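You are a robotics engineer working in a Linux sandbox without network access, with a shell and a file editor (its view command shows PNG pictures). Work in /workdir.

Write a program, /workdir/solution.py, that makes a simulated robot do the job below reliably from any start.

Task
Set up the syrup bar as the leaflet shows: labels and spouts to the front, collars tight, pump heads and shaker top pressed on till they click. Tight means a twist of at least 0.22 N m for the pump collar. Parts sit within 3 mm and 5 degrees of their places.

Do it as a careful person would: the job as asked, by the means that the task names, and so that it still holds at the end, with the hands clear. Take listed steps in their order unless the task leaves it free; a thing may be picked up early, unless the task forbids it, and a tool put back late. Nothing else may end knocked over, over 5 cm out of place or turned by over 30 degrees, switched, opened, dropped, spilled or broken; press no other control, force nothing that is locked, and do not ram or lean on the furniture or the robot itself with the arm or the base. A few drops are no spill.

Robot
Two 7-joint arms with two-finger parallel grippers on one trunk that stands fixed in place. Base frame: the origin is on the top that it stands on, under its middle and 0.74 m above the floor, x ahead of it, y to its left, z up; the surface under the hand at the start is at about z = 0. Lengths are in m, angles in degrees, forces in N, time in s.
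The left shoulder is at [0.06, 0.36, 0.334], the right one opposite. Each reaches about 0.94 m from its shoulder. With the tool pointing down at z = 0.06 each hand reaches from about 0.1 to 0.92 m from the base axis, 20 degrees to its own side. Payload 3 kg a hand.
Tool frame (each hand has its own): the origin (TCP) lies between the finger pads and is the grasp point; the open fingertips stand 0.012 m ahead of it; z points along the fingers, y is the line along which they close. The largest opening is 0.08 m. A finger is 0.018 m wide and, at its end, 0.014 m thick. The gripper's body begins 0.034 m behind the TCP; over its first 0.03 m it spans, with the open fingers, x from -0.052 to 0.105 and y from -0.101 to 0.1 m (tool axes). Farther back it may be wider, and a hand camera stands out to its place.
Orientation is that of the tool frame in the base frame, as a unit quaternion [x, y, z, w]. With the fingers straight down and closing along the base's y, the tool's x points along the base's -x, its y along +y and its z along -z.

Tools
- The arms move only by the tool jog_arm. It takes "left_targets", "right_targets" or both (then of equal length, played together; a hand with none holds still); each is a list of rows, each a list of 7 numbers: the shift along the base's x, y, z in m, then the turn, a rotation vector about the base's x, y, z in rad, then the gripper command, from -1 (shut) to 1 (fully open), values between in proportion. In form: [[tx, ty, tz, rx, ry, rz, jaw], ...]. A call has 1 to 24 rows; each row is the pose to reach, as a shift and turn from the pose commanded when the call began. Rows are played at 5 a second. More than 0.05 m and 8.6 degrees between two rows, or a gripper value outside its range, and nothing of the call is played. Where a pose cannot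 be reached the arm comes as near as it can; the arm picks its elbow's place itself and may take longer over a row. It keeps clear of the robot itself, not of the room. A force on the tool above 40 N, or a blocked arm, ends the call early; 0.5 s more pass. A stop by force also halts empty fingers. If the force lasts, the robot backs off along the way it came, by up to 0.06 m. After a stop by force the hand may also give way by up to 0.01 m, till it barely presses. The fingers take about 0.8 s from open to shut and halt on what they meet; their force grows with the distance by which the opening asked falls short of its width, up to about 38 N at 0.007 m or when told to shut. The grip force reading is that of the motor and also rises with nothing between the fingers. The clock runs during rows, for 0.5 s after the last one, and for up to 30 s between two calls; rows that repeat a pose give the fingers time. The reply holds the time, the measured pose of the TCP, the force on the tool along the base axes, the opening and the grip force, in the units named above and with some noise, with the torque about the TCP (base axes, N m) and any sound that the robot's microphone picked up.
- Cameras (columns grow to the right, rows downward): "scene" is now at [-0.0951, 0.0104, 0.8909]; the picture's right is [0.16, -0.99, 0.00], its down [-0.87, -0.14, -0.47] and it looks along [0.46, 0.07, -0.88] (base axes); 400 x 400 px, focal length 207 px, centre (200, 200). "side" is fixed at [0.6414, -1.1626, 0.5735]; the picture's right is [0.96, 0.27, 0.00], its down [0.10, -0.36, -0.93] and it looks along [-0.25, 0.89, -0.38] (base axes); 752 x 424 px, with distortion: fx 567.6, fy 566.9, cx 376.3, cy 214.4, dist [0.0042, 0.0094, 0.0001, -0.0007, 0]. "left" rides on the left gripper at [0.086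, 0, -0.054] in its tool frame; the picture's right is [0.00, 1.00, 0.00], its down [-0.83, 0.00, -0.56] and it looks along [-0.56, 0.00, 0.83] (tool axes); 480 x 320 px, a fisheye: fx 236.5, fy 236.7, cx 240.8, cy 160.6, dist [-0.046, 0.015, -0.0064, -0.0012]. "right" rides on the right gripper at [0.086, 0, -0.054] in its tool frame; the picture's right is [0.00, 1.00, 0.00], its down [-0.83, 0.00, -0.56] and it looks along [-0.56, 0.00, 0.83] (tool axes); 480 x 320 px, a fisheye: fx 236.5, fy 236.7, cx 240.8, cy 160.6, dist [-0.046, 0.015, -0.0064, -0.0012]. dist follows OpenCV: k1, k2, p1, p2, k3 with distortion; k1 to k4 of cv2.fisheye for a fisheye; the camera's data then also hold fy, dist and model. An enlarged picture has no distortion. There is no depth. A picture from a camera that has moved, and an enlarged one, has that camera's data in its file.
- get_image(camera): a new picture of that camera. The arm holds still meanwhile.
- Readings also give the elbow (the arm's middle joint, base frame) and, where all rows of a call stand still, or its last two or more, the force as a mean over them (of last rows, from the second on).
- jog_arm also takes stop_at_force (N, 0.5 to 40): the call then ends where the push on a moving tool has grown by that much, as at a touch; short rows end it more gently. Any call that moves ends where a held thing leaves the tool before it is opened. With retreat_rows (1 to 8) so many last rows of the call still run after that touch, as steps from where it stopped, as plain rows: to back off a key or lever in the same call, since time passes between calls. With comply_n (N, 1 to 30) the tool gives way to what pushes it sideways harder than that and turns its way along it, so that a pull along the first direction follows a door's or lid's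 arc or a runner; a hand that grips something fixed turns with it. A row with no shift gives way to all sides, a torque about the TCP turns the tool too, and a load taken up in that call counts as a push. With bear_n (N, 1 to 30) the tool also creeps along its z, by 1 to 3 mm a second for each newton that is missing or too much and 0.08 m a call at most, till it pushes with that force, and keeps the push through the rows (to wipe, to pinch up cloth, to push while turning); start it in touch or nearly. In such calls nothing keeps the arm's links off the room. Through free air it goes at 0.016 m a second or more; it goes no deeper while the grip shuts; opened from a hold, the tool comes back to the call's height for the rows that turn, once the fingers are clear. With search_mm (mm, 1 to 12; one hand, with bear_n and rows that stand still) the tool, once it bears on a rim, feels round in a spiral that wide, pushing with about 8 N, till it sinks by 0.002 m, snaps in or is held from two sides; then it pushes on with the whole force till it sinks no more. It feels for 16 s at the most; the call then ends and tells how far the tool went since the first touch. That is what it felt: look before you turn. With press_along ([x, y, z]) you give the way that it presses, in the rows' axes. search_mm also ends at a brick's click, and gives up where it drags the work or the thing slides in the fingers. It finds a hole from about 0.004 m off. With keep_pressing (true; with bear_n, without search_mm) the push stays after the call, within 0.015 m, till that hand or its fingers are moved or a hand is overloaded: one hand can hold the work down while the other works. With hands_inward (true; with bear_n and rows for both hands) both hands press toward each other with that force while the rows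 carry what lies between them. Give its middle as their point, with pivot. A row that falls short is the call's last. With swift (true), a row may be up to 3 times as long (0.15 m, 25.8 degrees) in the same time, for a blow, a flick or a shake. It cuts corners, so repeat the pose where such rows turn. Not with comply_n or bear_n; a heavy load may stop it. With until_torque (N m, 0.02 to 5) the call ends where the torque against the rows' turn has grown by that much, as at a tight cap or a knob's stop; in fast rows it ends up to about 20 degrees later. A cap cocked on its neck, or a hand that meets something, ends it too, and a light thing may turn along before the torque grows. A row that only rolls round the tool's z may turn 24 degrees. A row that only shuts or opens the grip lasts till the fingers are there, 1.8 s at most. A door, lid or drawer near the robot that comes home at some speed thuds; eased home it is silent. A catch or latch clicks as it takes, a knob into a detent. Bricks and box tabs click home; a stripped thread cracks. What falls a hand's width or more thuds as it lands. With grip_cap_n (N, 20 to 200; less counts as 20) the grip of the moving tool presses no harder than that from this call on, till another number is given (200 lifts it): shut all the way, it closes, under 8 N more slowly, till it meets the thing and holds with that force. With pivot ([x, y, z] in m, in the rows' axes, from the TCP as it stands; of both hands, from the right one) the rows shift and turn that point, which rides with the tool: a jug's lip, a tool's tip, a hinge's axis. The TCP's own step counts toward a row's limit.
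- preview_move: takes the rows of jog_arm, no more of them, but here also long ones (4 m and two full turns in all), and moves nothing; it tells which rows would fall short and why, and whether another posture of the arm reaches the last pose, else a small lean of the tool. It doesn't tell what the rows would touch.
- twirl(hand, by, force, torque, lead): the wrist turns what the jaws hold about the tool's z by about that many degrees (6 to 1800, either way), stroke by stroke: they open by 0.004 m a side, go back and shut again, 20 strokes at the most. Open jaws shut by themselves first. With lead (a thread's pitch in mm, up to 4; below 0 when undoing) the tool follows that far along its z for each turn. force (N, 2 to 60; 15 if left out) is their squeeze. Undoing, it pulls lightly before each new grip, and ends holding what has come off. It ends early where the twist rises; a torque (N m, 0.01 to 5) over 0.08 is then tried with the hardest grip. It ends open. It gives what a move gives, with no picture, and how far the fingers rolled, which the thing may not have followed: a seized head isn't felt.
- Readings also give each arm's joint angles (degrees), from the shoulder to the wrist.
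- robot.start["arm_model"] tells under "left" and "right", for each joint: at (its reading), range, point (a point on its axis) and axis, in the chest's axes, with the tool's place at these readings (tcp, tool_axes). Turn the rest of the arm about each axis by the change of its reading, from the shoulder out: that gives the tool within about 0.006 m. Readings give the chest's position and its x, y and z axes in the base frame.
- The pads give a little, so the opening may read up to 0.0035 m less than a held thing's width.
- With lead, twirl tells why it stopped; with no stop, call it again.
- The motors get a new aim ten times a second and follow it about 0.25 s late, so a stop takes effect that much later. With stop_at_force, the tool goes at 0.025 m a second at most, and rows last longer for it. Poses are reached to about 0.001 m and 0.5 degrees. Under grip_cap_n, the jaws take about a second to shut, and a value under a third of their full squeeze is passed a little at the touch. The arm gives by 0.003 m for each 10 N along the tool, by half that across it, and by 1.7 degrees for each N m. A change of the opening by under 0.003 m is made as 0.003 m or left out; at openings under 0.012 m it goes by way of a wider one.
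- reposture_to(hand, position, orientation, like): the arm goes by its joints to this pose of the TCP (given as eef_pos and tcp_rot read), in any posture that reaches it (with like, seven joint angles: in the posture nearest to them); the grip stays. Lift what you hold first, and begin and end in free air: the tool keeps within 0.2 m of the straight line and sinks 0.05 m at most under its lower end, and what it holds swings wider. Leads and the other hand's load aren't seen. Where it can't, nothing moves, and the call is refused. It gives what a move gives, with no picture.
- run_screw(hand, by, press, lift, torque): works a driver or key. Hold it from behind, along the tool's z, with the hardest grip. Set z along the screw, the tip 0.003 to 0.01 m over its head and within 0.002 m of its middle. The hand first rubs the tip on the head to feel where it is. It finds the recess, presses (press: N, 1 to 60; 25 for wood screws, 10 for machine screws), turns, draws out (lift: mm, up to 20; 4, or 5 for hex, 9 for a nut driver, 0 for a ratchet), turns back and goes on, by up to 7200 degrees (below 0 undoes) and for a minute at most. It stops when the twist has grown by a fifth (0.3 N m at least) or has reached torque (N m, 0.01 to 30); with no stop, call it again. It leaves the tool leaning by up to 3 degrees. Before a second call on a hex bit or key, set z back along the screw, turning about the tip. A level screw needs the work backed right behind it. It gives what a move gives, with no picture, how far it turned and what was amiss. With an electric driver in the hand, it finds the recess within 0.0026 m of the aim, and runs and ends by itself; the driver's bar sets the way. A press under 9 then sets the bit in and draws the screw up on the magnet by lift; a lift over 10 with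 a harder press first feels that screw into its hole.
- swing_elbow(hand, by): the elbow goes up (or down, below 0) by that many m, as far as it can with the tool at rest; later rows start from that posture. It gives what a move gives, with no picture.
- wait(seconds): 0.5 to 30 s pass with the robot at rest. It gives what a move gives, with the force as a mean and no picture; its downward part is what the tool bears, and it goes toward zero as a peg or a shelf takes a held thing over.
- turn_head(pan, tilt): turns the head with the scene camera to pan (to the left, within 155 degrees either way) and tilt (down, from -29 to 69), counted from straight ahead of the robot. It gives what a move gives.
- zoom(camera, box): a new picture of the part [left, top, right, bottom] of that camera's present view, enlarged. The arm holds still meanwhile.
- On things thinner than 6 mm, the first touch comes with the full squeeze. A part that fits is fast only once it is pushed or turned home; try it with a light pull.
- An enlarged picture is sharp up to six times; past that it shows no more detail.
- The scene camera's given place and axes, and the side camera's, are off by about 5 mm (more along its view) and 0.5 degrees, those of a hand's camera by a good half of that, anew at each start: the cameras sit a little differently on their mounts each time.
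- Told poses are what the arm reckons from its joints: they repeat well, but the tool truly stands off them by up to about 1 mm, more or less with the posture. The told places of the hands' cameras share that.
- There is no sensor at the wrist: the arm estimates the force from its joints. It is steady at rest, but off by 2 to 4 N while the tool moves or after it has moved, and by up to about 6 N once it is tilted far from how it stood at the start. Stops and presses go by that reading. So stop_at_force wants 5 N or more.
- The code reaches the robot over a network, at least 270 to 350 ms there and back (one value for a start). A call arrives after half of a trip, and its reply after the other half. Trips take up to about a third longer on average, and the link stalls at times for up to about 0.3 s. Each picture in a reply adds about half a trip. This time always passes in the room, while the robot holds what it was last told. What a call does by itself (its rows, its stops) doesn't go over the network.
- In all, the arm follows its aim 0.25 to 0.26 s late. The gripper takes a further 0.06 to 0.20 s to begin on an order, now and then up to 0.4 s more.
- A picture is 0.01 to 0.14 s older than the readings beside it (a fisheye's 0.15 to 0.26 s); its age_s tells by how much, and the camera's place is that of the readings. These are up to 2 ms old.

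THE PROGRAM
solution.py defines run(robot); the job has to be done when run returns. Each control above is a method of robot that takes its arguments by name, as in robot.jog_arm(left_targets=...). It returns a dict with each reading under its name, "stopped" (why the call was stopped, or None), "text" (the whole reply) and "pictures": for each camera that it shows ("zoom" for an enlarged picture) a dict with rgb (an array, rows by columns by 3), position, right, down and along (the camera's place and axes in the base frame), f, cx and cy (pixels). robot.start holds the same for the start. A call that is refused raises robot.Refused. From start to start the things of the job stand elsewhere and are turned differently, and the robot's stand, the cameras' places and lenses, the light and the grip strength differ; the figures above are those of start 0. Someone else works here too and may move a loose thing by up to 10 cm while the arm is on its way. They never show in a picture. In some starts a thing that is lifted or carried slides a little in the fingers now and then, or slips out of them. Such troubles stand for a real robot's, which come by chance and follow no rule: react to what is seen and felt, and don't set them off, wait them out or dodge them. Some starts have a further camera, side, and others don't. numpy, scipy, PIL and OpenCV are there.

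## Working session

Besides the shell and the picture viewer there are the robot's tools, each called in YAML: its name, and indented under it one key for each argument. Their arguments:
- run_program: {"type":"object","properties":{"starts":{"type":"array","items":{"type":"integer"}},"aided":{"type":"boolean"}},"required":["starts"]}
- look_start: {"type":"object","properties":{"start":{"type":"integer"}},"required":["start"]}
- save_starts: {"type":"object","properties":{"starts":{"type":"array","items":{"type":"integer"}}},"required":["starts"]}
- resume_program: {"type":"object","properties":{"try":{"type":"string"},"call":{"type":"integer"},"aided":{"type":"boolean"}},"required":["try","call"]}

Start 0 reads:
time_s: 0.0
left_eef_pos: [0.4872, 0.4624, 0.333]
left_tcp_rot: [0.0, 1.0, 0.0, 0.0]
left_ft_force: [0.0, 0.0, 0.0]
left_ft_torque: [0.0, 0.0, 0.0]
left_width: 0.08
left_grip_force: 0.1
left_joint angles: [-14.2, -18.6, 0.7, 138.5, 0.3, 60.1, -13.7]
left_elbow: [0.0379, 0.353, 0.66]
right_eef_pos: [0.6351, -0.1234, 0.3292]
right_tcp_rot: [0.0, 1.0, 0.0, 0.0]
right_ft_force: [0.0, 0.0, 0.0]
right_ft_torque: [0.0, 0.0, 0.0]
right_width: 0.08
right_grip_force: 0.1
right_joint angles: [18.3, 12.9, 4.5, 102.2, -1.1, 65.0, 23.1]
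right_elbow: [0.2009, -0.307, 0.6239]
chest position: [0.0001, -0.0002, 0.334]
chest axes: [[1.0, 0.0, 0.0], [0.0, 1.0, 0.0], [0.0, 0.0, 1.0]]
head pan, tilt: [9.1, 62.2]
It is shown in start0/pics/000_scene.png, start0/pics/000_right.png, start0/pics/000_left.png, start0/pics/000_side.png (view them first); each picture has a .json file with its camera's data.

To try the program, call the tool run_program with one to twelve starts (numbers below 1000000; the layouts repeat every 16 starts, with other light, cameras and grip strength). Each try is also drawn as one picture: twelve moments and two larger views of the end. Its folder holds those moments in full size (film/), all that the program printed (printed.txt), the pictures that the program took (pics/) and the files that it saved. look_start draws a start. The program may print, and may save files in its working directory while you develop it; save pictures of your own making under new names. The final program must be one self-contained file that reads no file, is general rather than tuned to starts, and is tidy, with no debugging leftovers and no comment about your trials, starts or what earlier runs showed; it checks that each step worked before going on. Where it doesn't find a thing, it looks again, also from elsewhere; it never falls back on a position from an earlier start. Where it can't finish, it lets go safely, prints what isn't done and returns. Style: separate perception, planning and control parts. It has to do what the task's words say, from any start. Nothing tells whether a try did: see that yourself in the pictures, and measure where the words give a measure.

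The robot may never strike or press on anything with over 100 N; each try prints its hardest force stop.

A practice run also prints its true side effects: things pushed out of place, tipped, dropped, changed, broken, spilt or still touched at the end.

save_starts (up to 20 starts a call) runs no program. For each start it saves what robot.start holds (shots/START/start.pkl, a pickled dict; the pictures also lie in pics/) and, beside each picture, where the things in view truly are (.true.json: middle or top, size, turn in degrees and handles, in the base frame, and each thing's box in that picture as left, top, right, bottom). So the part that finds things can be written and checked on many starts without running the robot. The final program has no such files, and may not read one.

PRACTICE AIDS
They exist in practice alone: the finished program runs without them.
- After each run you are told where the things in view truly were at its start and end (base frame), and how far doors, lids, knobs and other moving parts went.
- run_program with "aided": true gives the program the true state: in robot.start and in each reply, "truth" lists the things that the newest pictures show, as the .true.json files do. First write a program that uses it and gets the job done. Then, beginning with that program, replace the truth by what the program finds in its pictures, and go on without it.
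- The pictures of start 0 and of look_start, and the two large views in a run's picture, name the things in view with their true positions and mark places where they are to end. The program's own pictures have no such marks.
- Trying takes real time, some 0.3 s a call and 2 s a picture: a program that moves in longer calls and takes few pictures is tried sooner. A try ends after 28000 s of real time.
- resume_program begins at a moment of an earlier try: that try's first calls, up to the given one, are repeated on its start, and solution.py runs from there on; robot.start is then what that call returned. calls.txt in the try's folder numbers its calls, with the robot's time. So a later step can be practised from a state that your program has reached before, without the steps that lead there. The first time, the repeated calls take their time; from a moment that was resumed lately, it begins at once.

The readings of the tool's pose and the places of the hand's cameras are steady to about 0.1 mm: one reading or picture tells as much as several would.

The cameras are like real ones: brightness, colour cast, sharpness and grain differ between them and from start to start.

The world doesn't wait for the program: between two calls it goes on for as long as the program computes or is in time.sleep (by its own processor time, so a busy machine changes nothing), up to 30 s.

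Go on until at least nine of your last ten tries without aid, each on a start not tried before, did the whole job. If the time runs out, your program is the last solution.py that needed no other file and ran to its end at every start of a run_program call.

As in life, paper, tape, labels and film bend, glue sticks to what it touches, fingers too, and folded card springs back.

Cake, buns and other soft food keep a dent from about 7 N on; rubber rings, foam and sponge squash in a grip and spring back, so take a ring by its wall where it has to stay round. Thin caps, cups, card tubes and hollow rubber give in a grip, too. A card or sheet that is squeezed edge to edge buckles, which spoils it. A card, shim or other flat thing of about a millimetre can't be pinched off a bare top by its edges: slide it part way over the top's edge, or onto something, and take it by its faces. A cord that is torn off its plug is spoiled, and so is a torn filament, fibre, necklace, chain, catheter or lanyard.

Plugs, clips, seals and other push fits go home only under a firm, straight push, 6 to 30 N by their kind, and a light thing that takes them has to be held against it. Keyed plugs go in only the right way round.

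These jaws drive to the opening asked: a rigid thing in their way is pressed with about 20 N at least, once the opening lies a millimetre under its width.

```bash
cd /workdir; ls -laR . | head -50; cat start0/pics/*.json; nproc; free -g; python3 -c "import cv2, numpy, scipy; print(cv2.__version__, numpy.__version__, scipy.__version__)"; pip list 2>/dev/null
```

```text
.:
total 16
drwxr-xr-x  4 agent agent 4096 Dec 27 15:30 .
drwxr-xr-x 22 root  root  4096 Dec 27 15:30 ..
drwxr-xr-x  2 agent agent 4096 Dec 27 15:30 pics
drwxr-xr-x  3 agent agent 4096 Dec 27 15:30 start0

./pics:
total 8
drwxr-xr-x 2 agent agent 4096 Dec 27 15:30 .
drwxr-xr-x 4 agent agent 4096 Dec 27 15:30 ..

./start0:
total 12
drwxr-xr-x 3 agent agent 4096 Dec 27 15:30 .
drwxr-xr-x 4 agent agent 4096 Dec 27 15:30 ..
drwxr-xr-x 2 agent agent 4096 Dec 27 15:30 pics

./start0/pics:
total 1044
drwxr-xr-x 2 agent agent   4096 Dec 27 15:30 .
drwxr-xr-x 3 agent agent   4096 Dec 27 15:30 ..
-rw-r--r-- 1 agent agent    272 Jan  1  1970 000_left.json
-rw-r--r-- 1 agent agent 191348 Jan  1  1970 000_left.png
-rw-r--r-- 1 agent agent    268 Jan  1  1970 000_right.json
-rw-r--r-- 1 agent agent 247557 Jan  1  1970 000_right.png
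-rw-r--r-- 1 agent agent    197 Jan  1  1970 000_scene.json
-rw-r--r-- 1 agent agent 249321 Jan  1  1970 000_scene.png
-rw-r--r-- 1 agent agent    275 Jan  1  1970 000_side.json
-rw-r--r-- 1 agent agent 348301 Jan  1  1970 000_side.png
{"position": [0.4015, 0.4619, 0.3872], "right": [-0.0018, 1.0, -0.0004], "down": [0.8272, 0.0017, 0.5619], "along": [0.5619, 0.0007, -0.8272], "f": 236.5, "cx": 240.8, "cy": 160.6, "fy": 236.7, "dist": [-0.046, 0.015, -0.0064, -0.0012], "model": "fisheye", "age_s": 0.188}{"position": [0.5478, -0.1232, 0.3828], "right": [-0.0017, 1.0, 0.0], "down": [0.8272, 0.0014, 0.5619], "along": [0.5619, 0.001, -0.8272], "f": 236.5, "cx": 240.8, "cy": 160.6, "fy": 236.7, "dist": [-0.046, 0.015, -0.0064, -0.0012], "model": "fisheye", "age_s": 0.216}{"position": [-0.0951, 0.0104, 0.8909], "right": [0.1579, -0.9874, 0.0], "down": [-0.8737, -0.1397, -0.4659], "along": [0.46, 0.0736, -0.8849], "f": 206.8, "cx": 200.0, "cy": 200.0, "age_s": 0.037}{"position": [0.6414, -1.1626, 0.5735], "right": [0.9639, 0.2662, 0.0], "down": [0.1001, -0.3625, -0.9266], "along": [-0.2467, 0.8932, -0.376], "f": 567.6, "cx": 376.3, "cy": 214.4, "fy": 566.9, "dist": [0.0042, 0.0094, 0.0001, -0.0007, 0], "model": "radial", "age_s": 0.084}2
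               total        used        free      shared  buff/cache   available
Mem:               3           0           3           0           0           3
Swap:              0           0           0
4.12.0 2.3.5 1.16.1
```

View /workdir/start0/pics/000_scene.png

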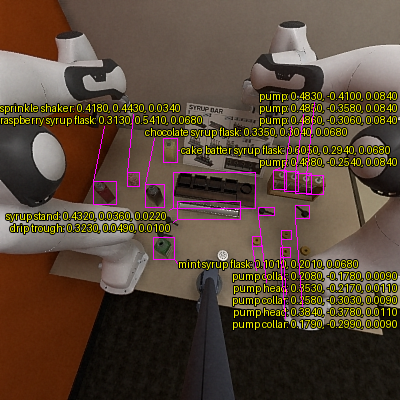

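View /workdir/start0/pics/000_right.png

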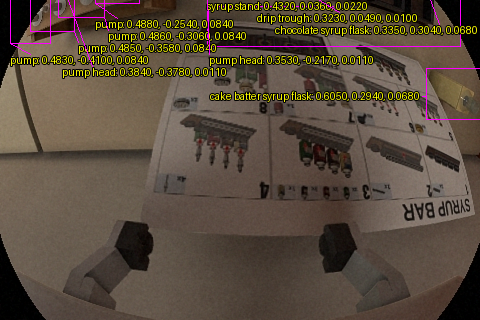

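View /workdir/start0/pics/000_left.png

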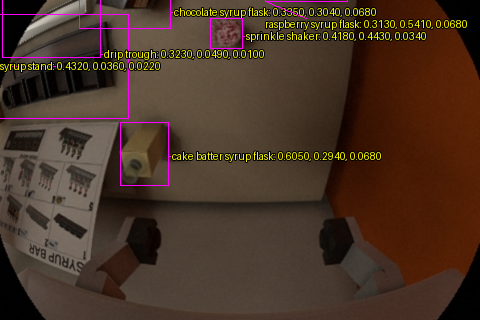

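View /workdir/start0/pics/000_side.png

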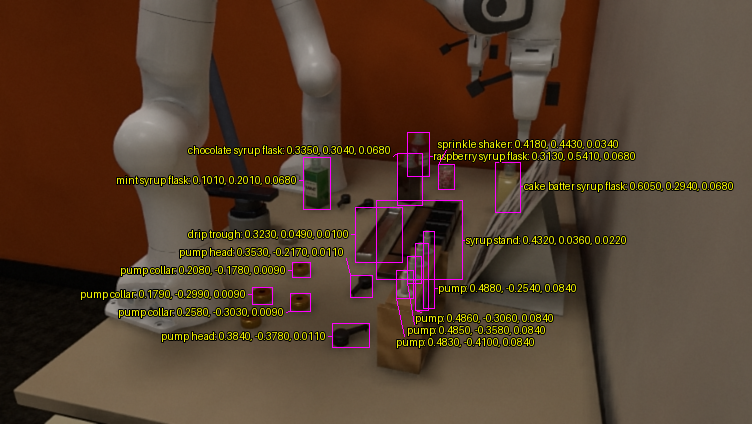

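save_starts:
  starts: [0,1,2,3,4,5,6,7,8,9,10,11,12,13,14,15]

```text
shots/0: start.pkl, pics/000_scene.true.json, pics/000_right.true.json, pics/000_left.true.json, pics/000_side.true.json
shots/1: start.pkl, pics/000_scene.true.json, pics/000_right.true.json, pics/000_left.true.json, pics/000_side.true.json
shots/2: start.pkl, pics/000_scene.true.json, pics/000_right.true.json, pics/000_left.true.json, pics/000_side.true.json
shots/3: start.pkl, pics/000_scene.true.json, pics/000_right.true.json, pics/000_left.true.json, pics/000_side.true.json
shots/4: start.pkl, pics/000_scene.true.json, pics/000_right.true.json, pics/000_left.true.json, pics/000_side.true.json
shots/5: start.pkl, pics/000_scene.true.json, pics/000_right.true.json, pics/000_left.true.json, pics/000_side.true.json
shots/6: start.pkl, pics/000_scene.true.json, pics/000_right.true.json, pics/000_left.true.json, pics/000_side.true.json
shots/7: start.pkl, pics/000_scene.true.json, pics/000_right.true.json, pics/000_left.true.json, pics/000_side.true.json
shots/8: start.pkl, pics/000_scene.true.json, pics/000_right.true.json, pics/000_left.true.json, pics/000_side.true.json
shots/9: start.pkl, pics/000_scene.true.json, pics/000_right.true.json, pics/000_left.true.json, pics/000_side.true.json
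shots/10: start.pkl, pics/000_scene.true.json, pics/000_right.true.json, pics/000_left.true.json, pics/000_side.true.json
shots/11: start.pkl, pics/000_scene.true.json, pics/000_right.true.json, pics/000_left.true.json, pics/000_side.true.json
shots/12: start.pkl, pics/000_scene.true.json, pics/000_right.true.json, pics/000_left.true.json, pics/000_side.true.json
shots/13: start.pkl, pics/000_scene.true.json, pics/000_right.true.json, pics/000_left.true.json, pics/000_side.true.json
shots/14: start.pkl, pics/000_scene.true.json, pics/000_right.true.json, pics/000_left.true.json, pics/000_side.true.json
shots/15: start.pkl, pics/000_scene.true.json, pics/000_right.true.json, pics/000_left.true.json, pics/000_side.true.json
```

```bash
cd /workdir; ls -R shots/0; for c in scene right left side; do cat shots/0/pics/000_$c.true.json; echo; echo; done; python3 -c "
import pickle
d=pickle.load(open('shots/0/start.pkl','rb'))
for k,v in d.items():
    if k=='pictures':
        for c,p in v.items(): print(c,{a:(b if a!='rgb' else b.shape) for a,b in p.items()})
    else: print(k,repr(v))
"
```

```text
shots/0:
pics
start.pkl

shots/0/pics:
000_left.json
000_left.png
000_left.true.json
000_right.json
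000_right.png
000_right.true.json
000_scene.json
000_scene.png
000_scene.true.json
000_side.json
000_side.png
000_side.true.json
{"time_s": 0.0, "things": [{"name": "syrup stand", "centre": [0.432, 0.036, 0.022], "size": [0.39, 0.125, 0.044], "yaw": -90.0, "tilt": 0, "foot_top_z": [0.0, 0.044], "box": [173, 172, 255, 208]}, {"name": "drip trough", "centre": [0.323, 0.049, 0.01], "size": [0.29, 0.04, 0.02], "yaw": -90.0, "tilt": 0, "foot_top_z": [0.0, 0.02], "box": [177, 201, 240, 219]}, {"name": "cake batter syrup flask", "centre": [0.605, 0.294, 0.068], "size": [0.05, 0.05, 0.135], "yaw": 87.0, "tilt": 0, "foot_top_z": [0.0, 0.135], "box": [163, 138, 177, 162]}, {"name": "pump", "centre": [0.488, -0.254, 0.084], "size": [0.027, 0.027, 0.156], "yaw": -92.0, "tilt": 0, "foot_top_z": [0.006, 0.162], "box": [273, 170, 286, 189]}, {"name": "chocolate syrup flask", "centre": [0.335, 0.304, 0.068], "size": [0.05, 0.05, 0.135], "yaw": 155.0, "tilt": 0, "foot_top_z": [0.0, 0.135], "box": [145, 184, 164, 207]}, {"name": "pump", "centre": [0.486, -0.306, 0.084], "size": [0.027, 0.027, 0.156], "yaw": -92.0, "tilt": 0, "foot_top_z": [0.006, 0.162], "box": [284, 171, 298, 191]}, {"name": "raspberry syrup flask", "centre": [0.313, 0.541, 0.068], "size": [0.05, 0.05, 0.135], "yaw": 54.0, "tilt": 0, "foot_top_z": [0.0, 0.135], "box": [93, 181, 116, 204]}, {"name": "pump", "centre": [0.485, -0.358, 0.084], "size": [0.027, 0.027, 0.156], "yaw": -92.0, "tilt": 0, "foot_top_z": [0.006, 0.162], "box": [295, 173, 311, 193]}, {"name": "mint syrup flask", "centre": [0.101, 0.201, 0.068], "size": [0.05, 0.05, 0.135], "yaw": -18.0, "tilt": 0, "foot_top_z": [0.0, 0.135], "box": [153, 237, 174, 259]}, {"name": "pump", "centre": [0.483, -0.41, 0.084], "size": [0.027, 0.027, 0.156], "yaw": -92.0, "tilt":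 0, "foot_top_z": [0.006, 0.162], "box": [306, 175, 323, 194]}, {"name": "sprinkle shaker", "centre": [0.418, 0.443, 0.034], "size": [0.044, 0.044, 0.068], "yaw": -180.0, "tilt": 0, "foot_top_z": [0.0, 0.068], "box": [127, 172, 139, 186]}, {"name": "pump collar", "centre": [0.208, -0.178, 0.009], "size": [0.037, 0.037, 0.017], "yaw": -122.0, "tilt": 0, "foot_top_z": [0.0, 0.017], "box": [252, 236, 261, 246]}, {"name": "pump head", "centre": [0.353, -0.217, 0.011], "size": [0.028, 0.069, 0.021], "yaw": -10.0, "tilt": 0, "foot_top_z": [0.0, 0.021], "box": [258, 207, 274, 215]}, {"name": "pump collar", "centre": [0.258, -0.303, 0.009], "size": [0.037, 0.037, 0.017], "yaw": -68.0, "tilt": 0, "foot_top_z": [0.0, 0.017], "box": [281, 230, 291, 239]}, {"name": "pump head", "centre": [0.384, -0.378, 0.011], "size": [0.028, 0.069, 0.021], "yaw": 140.0, "tilt": 0, "foot_top_z": [0.0, 0.021], "box": [295, 205, 309, 218]}, {"name": "pump collar", "centre": [0.179, -0.299, 0.009], "size": [0.037, 0.037, 0.017], "yaw": -75.0, "tilt": 0, "foot_top_z": [0.0, 0.017], "box": [280, 247, 290, 257]}]}

{"time_s": 0.0, "things": [{"name": "syrup stand", "centre": [0.432, 0.036, 0.022], "size": [0.39, 0.125, 0.044], "yaw": -90.0, "tilt": 0, "foot_top_z": [0.0, 0.044], "box": [207, -78, 460, 46]}, {"name": "drip trough", "centre": [0.323, 0.049, 0.01], "size": [0.29, 0.04, 0.02], "yaw": -90.0, "tilt": 0, "foot_top_z": [0.0, 0.02], "box": [257, -94, 422, -38]}, {"name": "cake batter syrup flask", "centre": [0.605, 0.294, 0.068], "size": [0.05, 0.05, 0.135], "yaw": 87.0, "tilt": 0, "foot_top_z": [0.0, 0.135], "box": [426, 68, 481, 119]}, {"name": "pump", "centre": [0.488, -0.254, 0.084], "size": [0.027, 0.027, 0.156], "yaw": -92.0, "tilt": 0, "foot_top_z": [0.006, 0.162], "box": [95, -31, 139, 3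]}, {"name": "chocolate syrup flask", "centre": [0.335, 0.304, 0.068], "size": [0.05, 0.05, 0.135], "yaw": 155.0, "tilt": 0, "foot_top_z": [0.0, 0.135], "box": [427, -40, 452, -9]}, {"name": "pump", "centre": [0.486, -0.306, 0.084], "size": [0.027, 0.027, 0.156], "yaw": -92.0, "tilt": 0, "foot_top_z": [0.006, 0.162], "box": [58, -22, 104, 17]}, {"name": "raspberry syrup flask", "centre": [0.313, 0.541, 0.068], "size": [0.05, 0.05, 0.135], "yaw": 54.0, "tilt": 0, "foot_top_z": [0.0, 0.135]}, {"name": "pump", "centre": [0.485, -0.358, 0.084], "size": [0.027, 0.027, 0.156], "yaw": -92.0, "tilt": 0, "foot_top_z": [0.006, 0.162], "box": [30, -12, 74, 31]}, {"name": "mint syrup flask", "centre": [0.101, 0.201, 0.068], "size": [0.05, 0.05, 0.135], "yaw": -18.0, "tilt": 0, "foot_top_z": [0.0, 0.135]}, {"name": "pump", "centre": [0.483, -0.41, 0.084], "size": [0.027, 0.027, 0.156], "yaw": -92.0, "tilt": 0, "foot_top_z": [0.006, 0.162], "box": [10, -1, 50, 43]}, {"name": "sprinkle shaker", "centre": [0.418, 0.443, 0.034], "size": [0.044, 0.044, 0.068], "yaw": -180.0, "tilt": 0, "foot_top_z": [0.0, 0.068]}, {"name": "pump collar", "centre": [0.208, -0.178, 0.009], "size": [0.037, 0.037, 0.017], "yaw": -122.0, "tilt": 0, "foot_top_z": [0.0, 0.017]}, {"name": "pump head", "centre": [0.353, -0.217, 0.011], "size": [0.028, 0.069, 0.021], "yaw": -10.0, "tilt": 0, "foot_top_z": [0.0, 0.021], "box": [150, -89, 205, -64]}, {"name": "pump collar", "centre": [0.258, -0.303, 0.009], "size": [0.037, 0.037, 0.017], "yaw": -68.0, "tilt": 0, "foot_top_z": [0.0, 0.017]}, {"name": "pump head", "centre": [0.384, -0.378, 0.011], "size": [0.028, 0.069, 0.021], "yaw": 140.0, "tilt": 0, "foot_top_z": [0.0, 0.021], "box": [62, -65, 123, -16]}, {"name": "pump collar", "centre": [0.179, -0.299, 0.009], "size":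 [0.037, 0.037, 0.017], "yaw": -75.0, "tilt": 0, "foot_top_z": [0.0, 0.017]}]}

{"time_s": 0.0, "things": [{"name": "syrup stand", "centre": [0.432, 0.036, 0.022], "size": [0.39, 0.125, 0.044], "yaw": -90.0, "tilt": 0, "foot_top_z": [0.0, 0.044], "box": [-11, 14, 128, 118]}, {"name": "drip trough", "centre": [0.323, 0.049, 0.01], "size": [0.29, 0.04, 0.02], "yaw": -90.0, "tilt": 0, "foot_top_z": [0.0, 0.02], "box": [2, -13, 100, 57]}, {"name": "cake batter syrup flask", "centre": [0.605, 0.294, 0.068], "size": [0.05, 0.05, 0.135], "yaw": 87.0, "tilt": 0, "foot_top_z": [0.0, 0.135], "box": [120, 122, 168, 185]}, {"name": "pump", "centre": [0.488, -0.254, 0.084], "size": [0.027, 0.027, 0.156], "yaw": -92.0, "tilt": 0, "foot_top_z": [0.006, 0.162]}, {"name": "chocolate syrup flask", "centre": [0.335, 0.304, 0.068], "size": [0.05, 0.05, 0.135], "yaw": 155.0, "tilt": 0, "foot_top_z": [0.0, 0.135], "box": [79, -45, 170, 28]}, {"name": "pump", "centre": [0.486, -0.306, 0.084], "size": [0.027, 0.027, 0.156], "yaw": -92.0, "tilt": 0, "foot_top_z": [0.006, 0.162]}, {"name": "raspberry syrup flask", "centre": [0.313, 0.541, 0.068], "size": [0.05, 0.05, 0.135], "yaw": 54.0, "tilt": 0, "foot_top_z": [0.0, 0.135], "box": [265, -66, 347, 1]}, {"name": "pump", "centre": [0.485, -0.358, 0.084], "size": [0.027, 0.027, 0.156], "yaw": -92.0, "tilt": 0, "foot_top_z": [0.006, 0.162]}, {"name": "mint syrup flask", "centre": [0.101, 0.201, 0.068], "size": [0.05, 0.05, 0.135], "yaw": -18.0, "tilt": 0, "foot_top_z": [0.0, 0.135]}, {"name": "pump", "centre": [0.483, -0.41, 0.084], "size": [0.027, 0.027, 0.156], "yaw": -92.0, "tilt": 0, "foot_top_z": [0.006, 0.162]}, {"name": "sprinkle shaker", "centre": [0.418, 0.443, 0.034], "size": [0.044, 0.044, 0.068], "yaw": -180.0, "tilt": 0, "foot_top_z": [0.0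, 0.068], "box": [210, 18, 242, 48]}, {"name": "pump collar", "centre": [0.208, -0.178, 0.009], "size": [0.037, 0.037, 0.017], "yaw": -122.0, "tilt": 0, "foot_top_z": [0.0, 0.017]}, {"name": "pump head", "centre": [0.353, -0.217, 0.011], "size": [0.028, 0.069, 0.021], "yaw": -10.0, "tilt": 0, "foot_top_z": [0.0, 0.021]}, {"name": "pump collar", "centre": [0.258, -0.303, 0.009], "size": [0.037, 0.037, 0.017], "yaw": -68.0, "tilt": 0, "foot_top_z": [0.0, 0.017]}, {"name": "pump head", "centre": [0.384, -0.378, 0.011], "size": [0.028, 0.069, 0.021], "yaw": 140.0, "tilt": 0, "foot_top_z": [0.0, 0.021]}, {"name": "pump collar", "centre": [0.179, -0.299, 0.009], "size": [0.037, 0.037, 0.017], "yaw": -75.0, "tilt": 0, "foot_top_z": [0.0, 0.017]}]}

{"time_s": 0.0, "things": [{"name": "syrup stand", "centre": [0.432, 0.036, 0.022], "size": [0.39, 0.125, 0.044], "yaw": -90.0, "tilt": 0, "foot_top_z": [0.0, 0.044], "box": [376, 200, 462, 279]}, {"name": "drip trough", "centre": [0.323, 0.049, 0.01], "size": [0.29, 0.04, 0.02], "yaw": -90.0, "tilt": 0, "foot_top_z": [0.0, 0.02], "box": [355, 207, 402, 262]}, {"name": "cake batter syrup flask", "centre": [0.605, 0.294, 0.068], "size": [0.05, 0.05, 0.135], "yaw": 87.0, "tilt": 0, "foot_top_z": [0.0, 0.135], "box": [495, 162, 520, 212]}, {"name": "pump", "centre": [0.488, -0.254, 0.084], "size": [0.027, 0.027, 0.156], "yaw": -92.0, "tilt": 0, "foot_top_z": [0.006, 0.162], "box": [423, 231, 434, 308]}, {"name": "chocolate syrup flask", "centre": [0.335, 0.304, 0.068], "size": [0.05, 0.05, 0.135], "yaw": 155.0, "tilt": 0, "foot_top_z": [0.0, 0.135], "box": [397, 153, 422, 205]}, {"name": "pump", "centre": [0.486, -0.306, 0.084], "size": [0.027, 0.027, 0.156], "yaw": -92.0, "tilt": 0, "foot_top_z": [0.006, 0.162], "box": [415, 243, 428,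 310]}, {"name": "raspberry syrup flask", "centre": [0.313, 0.541, 0.068], "size": [0.05, 0.05, 0.135], "yaw": 54.0, "tilt": 0, "foot_top_z": [0.0, 0.135], "box": [407, 132, 429, 176]}, {"name": "pump", "centre": [0.485, -0.358, 0.084], "size": [0.027, 0.027, 0.156], "yaw": -92.0, "tilt": 0, "foot_top_z": [0.006, 0.162], "box": [407, 256, 421, 283]}, {"name": "mint syrup flask", "centre": [0.101, 0.201, 0.068], "size": [0.05, 0.05, 0.135], "yaw": -18.0, "tilt": 0, "foot_top_z": [0.0, 0.135], "box": [303, 157, 330, 209]}, {"name": "pump", "centre": [0.483, -0.41, 0.084], "size": [0.027, 0.027, 0.156], "yaw": -92.0, "tilt": 0, "foot_top_z": [0.006, 0.162], "box": [396, 270, 413, 298]}, {"name": "sprinkle shaker", "centre": [0.418, 0.443, 0.034], "size": [0.044, 0.044, 0.068], "yaw": -180.0, "tilt": 0, "foot_top_z": [0.0, 0.068], "box": [438, 164, 454, 189]}, {"name": "pump collar", "centre": [0.208, -0.178, 0.009], "size": [0.037, 0.037, 0.017], "yaw": -122.0, "tilt": 0, "foot_top_z": [0.0, 0.017], "box": [292, 262, 310, 277]}, {"name": "pump head", "centre": [0.353, -0.217, 0.011], "size": [0.028, 0.069, 0.021], "yaw": -10.0, "tilt": 0, "foot_top_z": [0.0, 0.021], "box": [350, 275, 372, 297]}, {"name": "pump collar", "centre": [0.258, -0.303, 0.009], "size": [0.037, 0.037, 0.017], "yaw": -68.0, "tilt": 0, "foot_top_z": [0.0, 0.017], "box": [290, 293, 310, 311]}, {"name": "pump head", "centre": [0.384, -0.378, 0.011], "size": [0.028, 0.069, 0.021], "yaw": 140.0, "tilt": 0, "foot_top_z": [0.0, 0.021], "box": [332, 323, 369, 347]}, {"name": "pump collar", "centre": [0.179, -0.299, 0.009], "size": [0.037, 0.037, 0.017], "yaw": -75.0, "tilt": 0, "foot_top_z": [0.0, 0.017], "box": [252, 287, 272, 304]}]}

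stopped None
text 'time_s: 0.0\nleft_eef_pos: [0.4872, 0.4624, 0.333]\nleft_tcp_rot: [0.0, 1.0, 0.0, 0.0]\nleft_ft_force: [0.0, 0.0, 0.0]\nleft_ft_torque: [0.0, 0.0, 0.0]\nleft_width: 0.08\nleft_grip_force: 0.1\nleft_joint angles: [-14.2, -18.6, 0.7, 138.5, 0.3, 60.1, -13.7]\nleft_elbow: [0.0379, 0.353, 0.66]\nright_eef_pos: [0.6351, -0.1234, 0.3292]\nright_tcp_rot: [0.0, 1.0, 0.0, 0.0]\nright_ft_force: [0.0, 0.0, 0.0]\nright_ft_torque: [0.0, 0.0, 0.0]\nright_width: 0.08\nright_grip_force: 0.1\nright_joint angles: [18.3, 12.9, 4.5, 102.2, -1.1, 65.0, 23.1]\nright_elbow: [0.2009, -0.307, 0.6239]\nchest position: [0.0001, -0.0002, 0.334]\nchest axes: [[1.0, 0.0, 0.0], [0.0, 1.0, 0.0], [0.0, 0.0, 1.0]]\nhead pan, tilt: [9.1, 62.2]'
time_s 0.0
left_eef_pos [0.4872, 0.4624, 0.333]
left_tcp_rot [0.0, 1.0, 0.0, 0.0]
left_ft_force [0.0, 0.0, 0.0]
left_ft_torque [0.0, 0.0, 0.0]
left_width 0.08
left_grip_force 0.1
left_joint angles [-14.2, -18.6, 0.7, 138.5, 0.3, 60.1, -13.7]
left_elbow [0.0379, 0.353, 0.66]
right_eef_pos [0.6351, -0.1234, 0.3292]
right_tcp_rot [0.0, 1.0, 0.0, 0.0]
right_ft_force [0.0, 0.0, 0.0]
right_ft_torque [0.0, 0.0, 0.0]
right_width 0.08
right_grip_force 0.1
right_joint angles [18.3, 12.9, 4.5, 102.2, -1.1, 65.0, 23.1]
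right_elbow [0.2009, -0.307, 0.6239]
chest position [0.0001, -0.0002, 0.334]
chest axes [[1.0, 0.0, 0.0], [0.0, 1.0, 0.0], [0.0, 0.0, 1.0]]
head pan, tilt [9.1, 62.2]
scene {'position': array([-0.0951,  0.0104,  0.8909]), 'right': array([ 0.1579, -0.9874,  0.    ]), 'down': array([-0.8737, -0.1397, -0.4659]), 'along': array([ 0.46  ,  0.0736, -0.8849]), 'f': 206.8, 'cx': 200.0, 'cy': 200.0, 'age_s': 0.037, 'rgb': (400, 400, 3)}
right {'position': array([ 0.5478, -0.1232,  0.3828]), 'right': array([-0.0017,  1.    ,  0.    ]), 'down': array([0.8272, 0.0014, 0.5619]), 'along': array([ 0.5619,  0.001 , -0.8272]), 'f': 236.5, 'cx': 240.8, 'cy': 160.6, 'fy': 236.7, 'dist': array([-0.046 ,  0.015 , -0.0064, -0.0012]), 'model': 'fisheye', 'age_s': 0.216, 'rgb': (320, 480, 3)}
left {'position': array([0.4015, 0.4619, 0.3872]), 'right': array([-1.8e-03,  1.0e+00, -4.0e-04]), 'down': array([0.8272, 0.0017, 0.5619]), 'along': array([ 5.619e-01,  7.000e-04, -8.272e-01]), 'f': 236.5, 'cx': 240.8, 'cy': 160.6, 'fy': 236.7, 'dist': array([-0.046 ,  0.015 , -0.0064, -0.0012]), 'model': 'fisheye', 'age_s': 0.188, 'rgb': (320, 480, 3)}
side {'position': array([ 0.6414, -1.1626,  0.5735]), 'right': array([0.9639, 0.2662, 0.    ]), 'down': array([ 0.1001, -0.3625, -0.9266]), 'along': array([-0.2467,  0.8932, -0.376 ]), 'f': 567.6, 'cx': 376.3, 'cy': 214.4, 'fy': 566.9, 'dist': array([ 0.0042,  0.0094,  0.0001, -0.0007,  0.    ]), 'model': 'radial', 'age_s': 0.084, 'rgb': (424, 752, 3)}
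arm_model {'left': {'at': [-14.21, -18.63, 0.69, 138.51, 0.26, 60.11, -13.67], 'range': [[-164.0, 164.0], [-99.0, 99.0], [-164.0, 164.0], [6.0, 174.0], [-164.0, 164.0], [-33.0, 179.0], [-209.0, 119.0]], 'point': [[0.06, 0.36, 0.0], [0.06, 0.36, 0.0], [-0.0379, 0.3352, 0.2995], [0.0382, 0.3535, 0.3258], [0.4017, 0.4416, 0.2061], [0.4017, 0.4416, 0.2061], [0.4872, 0.4624, 0.0991]], 'axis': [[0.0, 0.0, -1.0], [-0.2455, 0.9694, 0.0], [0.3097, 0.0784, -0.9476], [-0.2345, 0.9721, 0.0038], [-0.8424, -0.2052, 0.4982], [-0.2367, 0.9716, 0.0], [-0.0002, 0.0, 1.0]], 'slides': [False, False, False, False, False, False, False], 'tcp': [0.4872, 0.4624, -0.0009], 'tool_axes': [[-1.0, -0.0003, -0.0002], [-0.0003, 1.0, 0.0], [0.0002, 0.0, -1.0]]}, 'right': {'at': [18.26, 12.9, 4.47, 102.16, -1.1, 64.97, 23.07], 'range': [[-164.0, 164.0], [-99.0, 99.0], [-164.0, 164.0], [6.0, 174.0], [-164.0, 164.0], [-33.0, 179.0], [-209.0, 119.0]], 'point': [[0.06, -0.36, 0.0], [0.06, -0.36, 0.0], [0.127, -0.3379, 0.3081], [0.2011, -0.3067, 0.2897], [0.554, -0.1581, 0.2021], [0.554, -0.1581, 0.2021], [0.6349, -0.1236, 0.0951]], 'axis': [[0.0, 0.0, 1.0], [-0.3133, 0.9497, 0.0], [0.212, 0.0699, 0.9748], [-0.3844, 0.923, 0.0174], [0.8337, 0.3552, -0.4228], [-0.392, 0.92, 0.0001], [0.0002, 0.0001, -1.0]], 'slides': [False, False, False, False, False, False, False], 'tcp': [0.635, -0.1235, -0.0049], 'tool_axes': [[-1.0, -0.0001, -0.0002], [-0.0001, 1.0, 0.0001], [0.0002, 0.0001, -1.0]]}}
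```

```bash
cd /workdir; mkdir -p v; python3 -c "
import pickle, cv2, numpy as np, json
ims=[]
for s in range(16):
    d=pickle.load(open(f'shots/{s}/start.pkl','rb'))
    im=d['pictures']['scene']['rgb']
    ims.append(cv2.resize(im[60:340,40:360],None,fx=1.5,fy=1.5,interpolation=cv2.INTER_CUBIC))
    print(s,list(d['pictures']),d['head pan, tilt'],d['left_eef_pos'],d['right_eef_pos'],d['chest position'],d['pictures']['scene']['position'],d['pictures']['scene']['f'])
g=np.vstack([np.hstack(ims[i*4:i*4+4]) for i in range(4)])
cv2.imwrite('v/all_scene.png',g[...,::-1])
for s in range(16):
    T={}
    for c in ['scene','left','right','side']:
        try: j=json.load(open(f'shots/{s}/pics/000_{c}.true.json'))
        except: continue
        for t in j['things']: T[(t['name'],tuple(t['centre']))]=t
    print('---',s,len(T))
    for k in sorted(T): t=T[k]; print('  ',t['name'],t['centre'],t['size'],t['yaw'],t['tilt'])
" > v/list.txt; head -120 v/list.txt
```

```text
0 ['scene', 'right', 'left', 'side'] [9.1, 62.2] [0.4872, 0.4624, 0.333] [0.6351, -0.1234, 0.3292] [0.0001, -0.0002, 0.334] [-0.0951  0.0104  0.8909] 206.8
1 ['scene', 'right', 'left', 'side'] [-12.9, 67.4] [0.5943, 0.1059, 0.274] [0.5637, -0.4078, 0.2861] [0.0001, -0.0002, 0.3341] [-0.1024 -0.0132  0.8852] 205.2
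2 ['scene', 'right', 'left', 'side'] [17.8, 60.9] [0.328, 0.4219, 0.3455] [0.5787, 0.0722, 0.2995] [0.0, -0.0002, 0.3339] [-0.0959  0.0206  0.8925] 163.7
3 ['scene', 'right', 'left', 'side'] [-10.4, 65.5] [0.4852, -0.0053, 0.2611] [0.4548, -0.4947, 0.3113] [0.0001, 0.0, 0.3341] [-0.0994 -0.0112  0.8873] 200.5
4 ['scene', 'right', 'left', 'side'] [-3.6, 62.6] [0.5447, 0.3328, 0.2535] [0.6428, -0.1749, 0.3396] [0.0002, 0.0, 0.334] [-0.0949 -0.0041  0.8904] 163.0
5 ['scene', 'right', 'left', 'side'] [-2.5, 63.8] [0.4871, 0.2331, 0.334] [0.5327, -0.1505, 0.264] [0.0001, 0.0001, 0.3341] [-0.0963 -0.0027  0.8891] 169.3
6 ['scene', 'right', 'left', 'side'] [-5.3, 64.4] [0.5055, 0.3694, 0.3201] [0.6093, -0.0799, 0.3159] [-0.0003, 0.0, 0.334] [-0.0972 -0.0058  0.8884] 207.4
7 ['scene', 'right', 'left', 'side'] [20.5, 63.9] [0.3987, 0.5405, 0.3045] [0.5513, 0.0991, 0.3376] [0.0, 0.0002, 0.3342] [-0.1005  0.0222  0.889 ] 182.9
8 ['scene', 'right', 'left', 'side'] [16.0, 61.5] [0.3877, 0.5482, 0.2521] [0.5391, 0.0438, 0.3007] [-0.0, -0.0001, 0.3338] [-0.0959  0.0183  0.8918] 170.0
9 ['scene', 'right', 'left', 'side'] [-2.8, 65.0] [0.578, 0.332, 0.2748] [0.694, -0.3596, 0.2752] [-0.0001, 0.0, 0.3341] [-0.0978 -0.003   0.8878] 154.3
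10 ['scene', 'right', 'left', 'side'] [10.2, 63.3] [0.4129, 0.5302, 0.2957] [0.5593, -0.0184, 0.3049] [0.0, 0.0001, 0.3338] [-0.0967  0.0114  0.8896] 184.9
11 ['scene', 'right', 'left', 'side'] [-13.7, 66.4] [0.5392, 0.1486, 0.2692] [0.4846, -0.3422, 0.2959] [-0.0002, 0.0001, 0.3338] [-0.1013 -0.0144  0.8863] 183.5
12 ['scene', 'right', 'left', 'side'] [-17.3, 58.0] [0.4994, 0.1832, 0.2794] [0.5885, -0.362, 0.2744] [0.0001, -0.0001, 0.3341] [-0.0924 -0.0211  0.8959] 173.8
13 ['scene', 'right', 'left', 'side'] [-12.9, 66.9] [0.557, 0.0563, 0.2829] [0.4921, -0.3821, 0.2772] [0.0, 0.0001, 0.334] [-0.1017 -0.0133  0.8858] 188.6
14 ['scene', 'right', 'left', 'side'] [-11.7, 63.3] [0.6284, 0.2678, 0.252] [0.593, -0.2561, 0.2825] [-0.0, 0.0001, 0.334] [-0.097  -0.013   0.8896] 192.0
15 ['scene', 'right', 'left', 'side'] [7.9, 59.8] [0.4786, 0.4717, 0.2883] [0.6537, -0.0239, 0.3434] [0.0, 0.0001, 0.3341] [-0.092   0.0095  0.8937] 151.8
--- 0 16
   cake batter syrup flask [0.605, 0.294, 0.068] [0.05, 0.05, 0.135] 87.0 0
   chocolate syrup flask [0.335, 0.304, 0.068] [0.05, 0.05, 0.135] 155.0 0
   drip trough [0.323, 0.049, 0.01] [0.29, 0.04, 0.02] -90.0 0
   mint syrup flask [0.101, 0.201, 0.068] [0.05, 0.05, 0.135] -18.0 0
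   pump [0.483, -0.41, 0.084] [0.027, 0.027, 0.156] -92.0 0
   pump [0.485, -0.358, 0.084] [0.027, 0.027, 0.156] -92.0 0
   pump [0.486, -0.306, 0.084] [0.027, 0.027, 0.156] -92.0 0
   pump [0.488, -0.254, 0.084] [0.027, 0.027, 0.156] -92.0 0
   pump collar [0.179, -0.299, 0.009] [0.037, 0.037, 0.017] -75.0 0
   pump collar [0.208, -0.178, 0.009] [0.037, 0.037, 0.017] -122.0 0
   pump collar [0.258, -0.303, 0.009] [0.037, 0.037, 0.017] -68.0 0
   pump head [0.353, -0.217, 0.011] [0.028, 0.069, 0.021] -10.0 0
   pump head [0.384, -0.378, 0.011] [0.028, 0.069, 0.021] 140.0 0
   raspberry syrup flask [0.313, 0.541, 0.068] [0.05, 0.05, 0.135] 54.0 0
   sprinkle shaker [0.418, 0.443, 0.034] [0.044, 0.044, 0.068] -180.0 0
   syrup stand [0.432, 0.036, 0.022] [0.39, 0.125, 0.044] -90.0 0
--- 1 16
   cake batter syrup flask [0.112, 0.227, 0.068] [0.05, 0.05, 0.135] -179.0 0
   chocolate syrup flask [0.483, 0.3, 0.068] [0.05, 0.05, 0.135] 24.0 0
   drip trough [0.269, -0.099, 0.01] [0.29, 0.04, 0.02] -87.0 0
   mint syrup flask [0.19, -0.003, 0.068] [0.05, 0.05, 0.135] -14.0 0
   pump [0.461, -0.571, 0.084] [0.027, 0.027, 0.156] -119.0 0
   pump [0.486, -0.525, 0.084] [0.027, 0.027, 0.156] -119.0 0
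   pump [0.511, -0.48, 0.084] [0.027, 0.027, 0.156] -119.0 0
   pump [0.536, -0.434, 0.084] [0.027, 0.027, 0.156] -119.0 0
   pump collar [0.169, -0.524, 0.009] [0.037, 0.037, 0.017] 147.0 0
   pump collar [0.19, -0.337, 0.009] [0.037, 0.037, 0.017] -99.0 0
   pump collar [0.241, -0.42, 0.009] [0.037, 0.037, 0.017] -69.0 0
   pump head [0.335, -0.4, 0.011] [0.028, 0.069, 0.021] 70.0 0
   pump head [0.365, -0.509, 0.011] [0.028, 0.069, 0.021] 27.0 0
   raspberry syrup flask [0.478, 0.111, 0.068] [0.05, 0.05, 0.135] -178.0 0
   sprinkle shaker [0.235, 0.3, 0.034] [0.044, 0.044, 0.068] 130.0 0
   syrup stand [0.387, -0.157, 0.022] [0.39, 0.125, 0.044] -89.0 0
--- 2 16
   cake batter syrup flask [0.55, 0.5, 0.068] [0.05, 0.05, 0.135] 56.0 0
   chocolate syrup flask [0.218, 0.638, 0.068] [0.05, 0.05, 0.135] -21.0 0
   drip trough [0.231, 0.184, 0.01] [0.29, 0.04, 0.02] -83.0 0
   mint syrup flask [0.384, 0.417, 0.068] [0.05, 0.05, 0.135] 37.0 0
   pump [0.47, -0.307, 0.084] [0.027, 0.027, 0.156] -100.0 0
   pump [0.479, -0.255, 0.084] [0.027, 0.027, 0.156] -100.0 0
   pump [0.487, -0.204, 0.084] [0.027, 0.027, 0.156] -100.0 0
   pump [0.496, -0.153, 0.084] [0.027, 0.027, 0.156] -100.0 0
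   pump collar [0.185, -0.143, 0.009] [0.037, 0.037, 0.017] -108.0 0
   pump collar [0.198, -0.012, 0.009] [0.037, 0.037, 0.017] -179.0 0
   pump collar [0.26, -0.16, 0.009] [0.037, 0.037, 0.017] -89.0 0
   pump head [0.364, -0.109, 0.011] [0.028, 0.069, 0.021] 97.0 0
   pump head [0.366, -0.196, 0.011] [0.028, 0.069, 0.021] -7.0 0
   raspberry syrup flask [0.457, 0.556, 0.068] [0.05, 0.05, 0.135] 134.0 0
   sprinkle shaker [0.335, 0.574, 0.034] [0.044, 0.044, 0.068] -115.0 0
   syrup stand [0.397, 0.147, 0.022] [0.39, 0.125, 0.044] -90.0 0
--- 3 16
   cake batter syrup flask [0.362, 0.198, 0.068] [0.05, 0.05, 0.135] -29.0 0
   chocolate syrup flask [0.118, -0.083, 0.068] [0.05, 0.05, 0.135] 83.0 0
   drip trough [0.24, -0.112, 0.01] [0.29, 0.04, 0.02] -93.0 0
   mint syrup flask [0.133, 0.005, 0.068] [0.05, 0.05, 0.135] 171.0 0
   pump [0.477, -0.562, 0.084] [0.027, 0.027, 0.156] -95.0 0
   pump [0.481, -0.51, 0.084] [0.027, 0.027, 0.156] -95.0 0
   pump [0.486, -0.458, 0.084] [0.027, 0.027, 0.156] -95.0 0
   pump [0.49, -0.406, 0.084] [0.027, 0.027, 0.156] -95.0 0
   pump collar [0.188, -0.458, 0.009] [0.037, 0.037, 0.017] -57.0 0
   pump collar [0.208, -0.534, 0.009] [0.037, 0.037, 0.017] -98.0 0
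   pump collar [0.28, -0.384, 0.009] [0.037, 0.037, 0.017] -101.0 0
   pump head [0.333, -0.483, 0.011] [0.028, 0.069, 0.021] -121.0 0
   pump head [0.403, -0.448, 0.011] [0.028, 0.069, 0.021] -7.0 0
   raspberry syrup flask [0.466, 0.236, 0.068] [0.05, 0.05, 0.135] 20.0 0
   sprinkle shaker [0.366, 0.34, 0.034] [0.044, 0.044, 0.068] -82.0 0
   syrup stand [0.392, -0.154, 0.022] [0.39, 0.125, 0.044] 90.0 0
--- 4 16
   cake batter syrup flask [0.456, 0.334, 0.068] [0.05, 0.05, 0.135] 88.0 0
   chocolate syrup flask [0.494, 0.224, 0.068] [0.05, 0.05, 0.135] -153.0 0
   drip trough [0.296, -0.017, 0.01] [0.29, 0.04, 0.02] -93.0 0
   mint syrup flask [0.343, 0.293, 0.068] [0.05, 0.05, 0.135] 107.0 0
   pump [0.453, -0.484, 0.084] [0.027, 0.027, 0.156] -96.0 0
   pump [0.458, -0.433, 0.084] [0.027, 0.027, 0.156] -96.0 0
   pump [0.463, -0.381, 0.084] [0.027, 0.027, 0.156] -96.0 0
   pump [0.469, -0.329, 0.084] [0.027, 0.027, 0.156] -96.0 0
   pump collar [0.185, -0.288, 0.009] [0.037, 0.037, 0.017] -116.0 0
   pump collar [0.206, -0.429, 0.009] [0.037, 0.037, 0.017] -69.0 0
   pump collar [0.248, -0.316, 0.009] [0.037, 0.037, 0.017] -99.0 0
   pump head [0.351, -0.298, 0.011] [0.028, 0.069, 0.021] 111.0 0
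   pump head [0.355, -0.383, 0.011] [0.028, 0.069, 0.021] 33.0 0
   raspberry syrup flask [0.5, 0.438, 0.068] [0.05, 0.05, 0.135] -49.0 0
   sprinkle shaker [0.327, 0.408, 0.034] [0.044, 0.044, 0.068] -61.0 0
   syrup stand [0.435, -0.06, 0.022] [0.39, 0.125, 0.044] -92.0 0
--- 5 16
   cake batter syrup flask [0.436, 0.244, 0.068] [0.05, 0.05, 0.135] -175.0 0
   chocolate syrup flask [0.506, 0.471, 0.068] [0.05, 0.05, 0.135] 173.0 0
   drip trough [0.508, 0.027, 0.01] [0.29, 0.04, 0.02] -99.0 0
   mint syrup flask [0.208, 0.011, 0.068] [0.05, 0.05, 0.135] 123.0 0
   pump [0.442, -0.505, 0.084] [0.027, 0.027, 0.156] -105.0 0
   pump [0.455, -0.455, 0.084] [0.027, 0.027, 0.156] -105.0 0
   pump [0.468, -0.405, 0.084] [0.027, 0.027, 0.156] -105.0 0
   pump [0.482, -0.354, 0.084] [0.027, 0.027, 0.156] -105.0 0
   pump collar [0.168, -0.248, 0.009] [0.037, 0.037, 0.017] 109.0 0
   pump collar [0.227, -0.219, 0.009] [0.037, 0.037, 0.017] -91.0 0
   pump collar [0.232, -0.449, 0.009] [0.037, 0.037, 0.017] -94.0 0
   pump head [0.328, -0.306, 0.011] [0.028, 0.069, 0.021] -11.0 0
   pump head [0.349, -0.401, 0.011] [0.028, 0.069, 0.021] -20.0 0
   raspberry syrup flask [0.498, 0.348, 0.068] [0.05, 0.05, 0.135] -135.0 0
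   sprinkle shaker [0.23, 0.412, 0.034] [0.044, 0.044, 0.068] -48.0 0
   syrup stand [0.38, -0.05, 0.022] [0.39, 0.125, 0.044] -89.0 0
--- 6 16
   cake batter syrup flask [0.355, 0.255, 0.068] [0.05, 0.05, 0.135] -160.0 0
```

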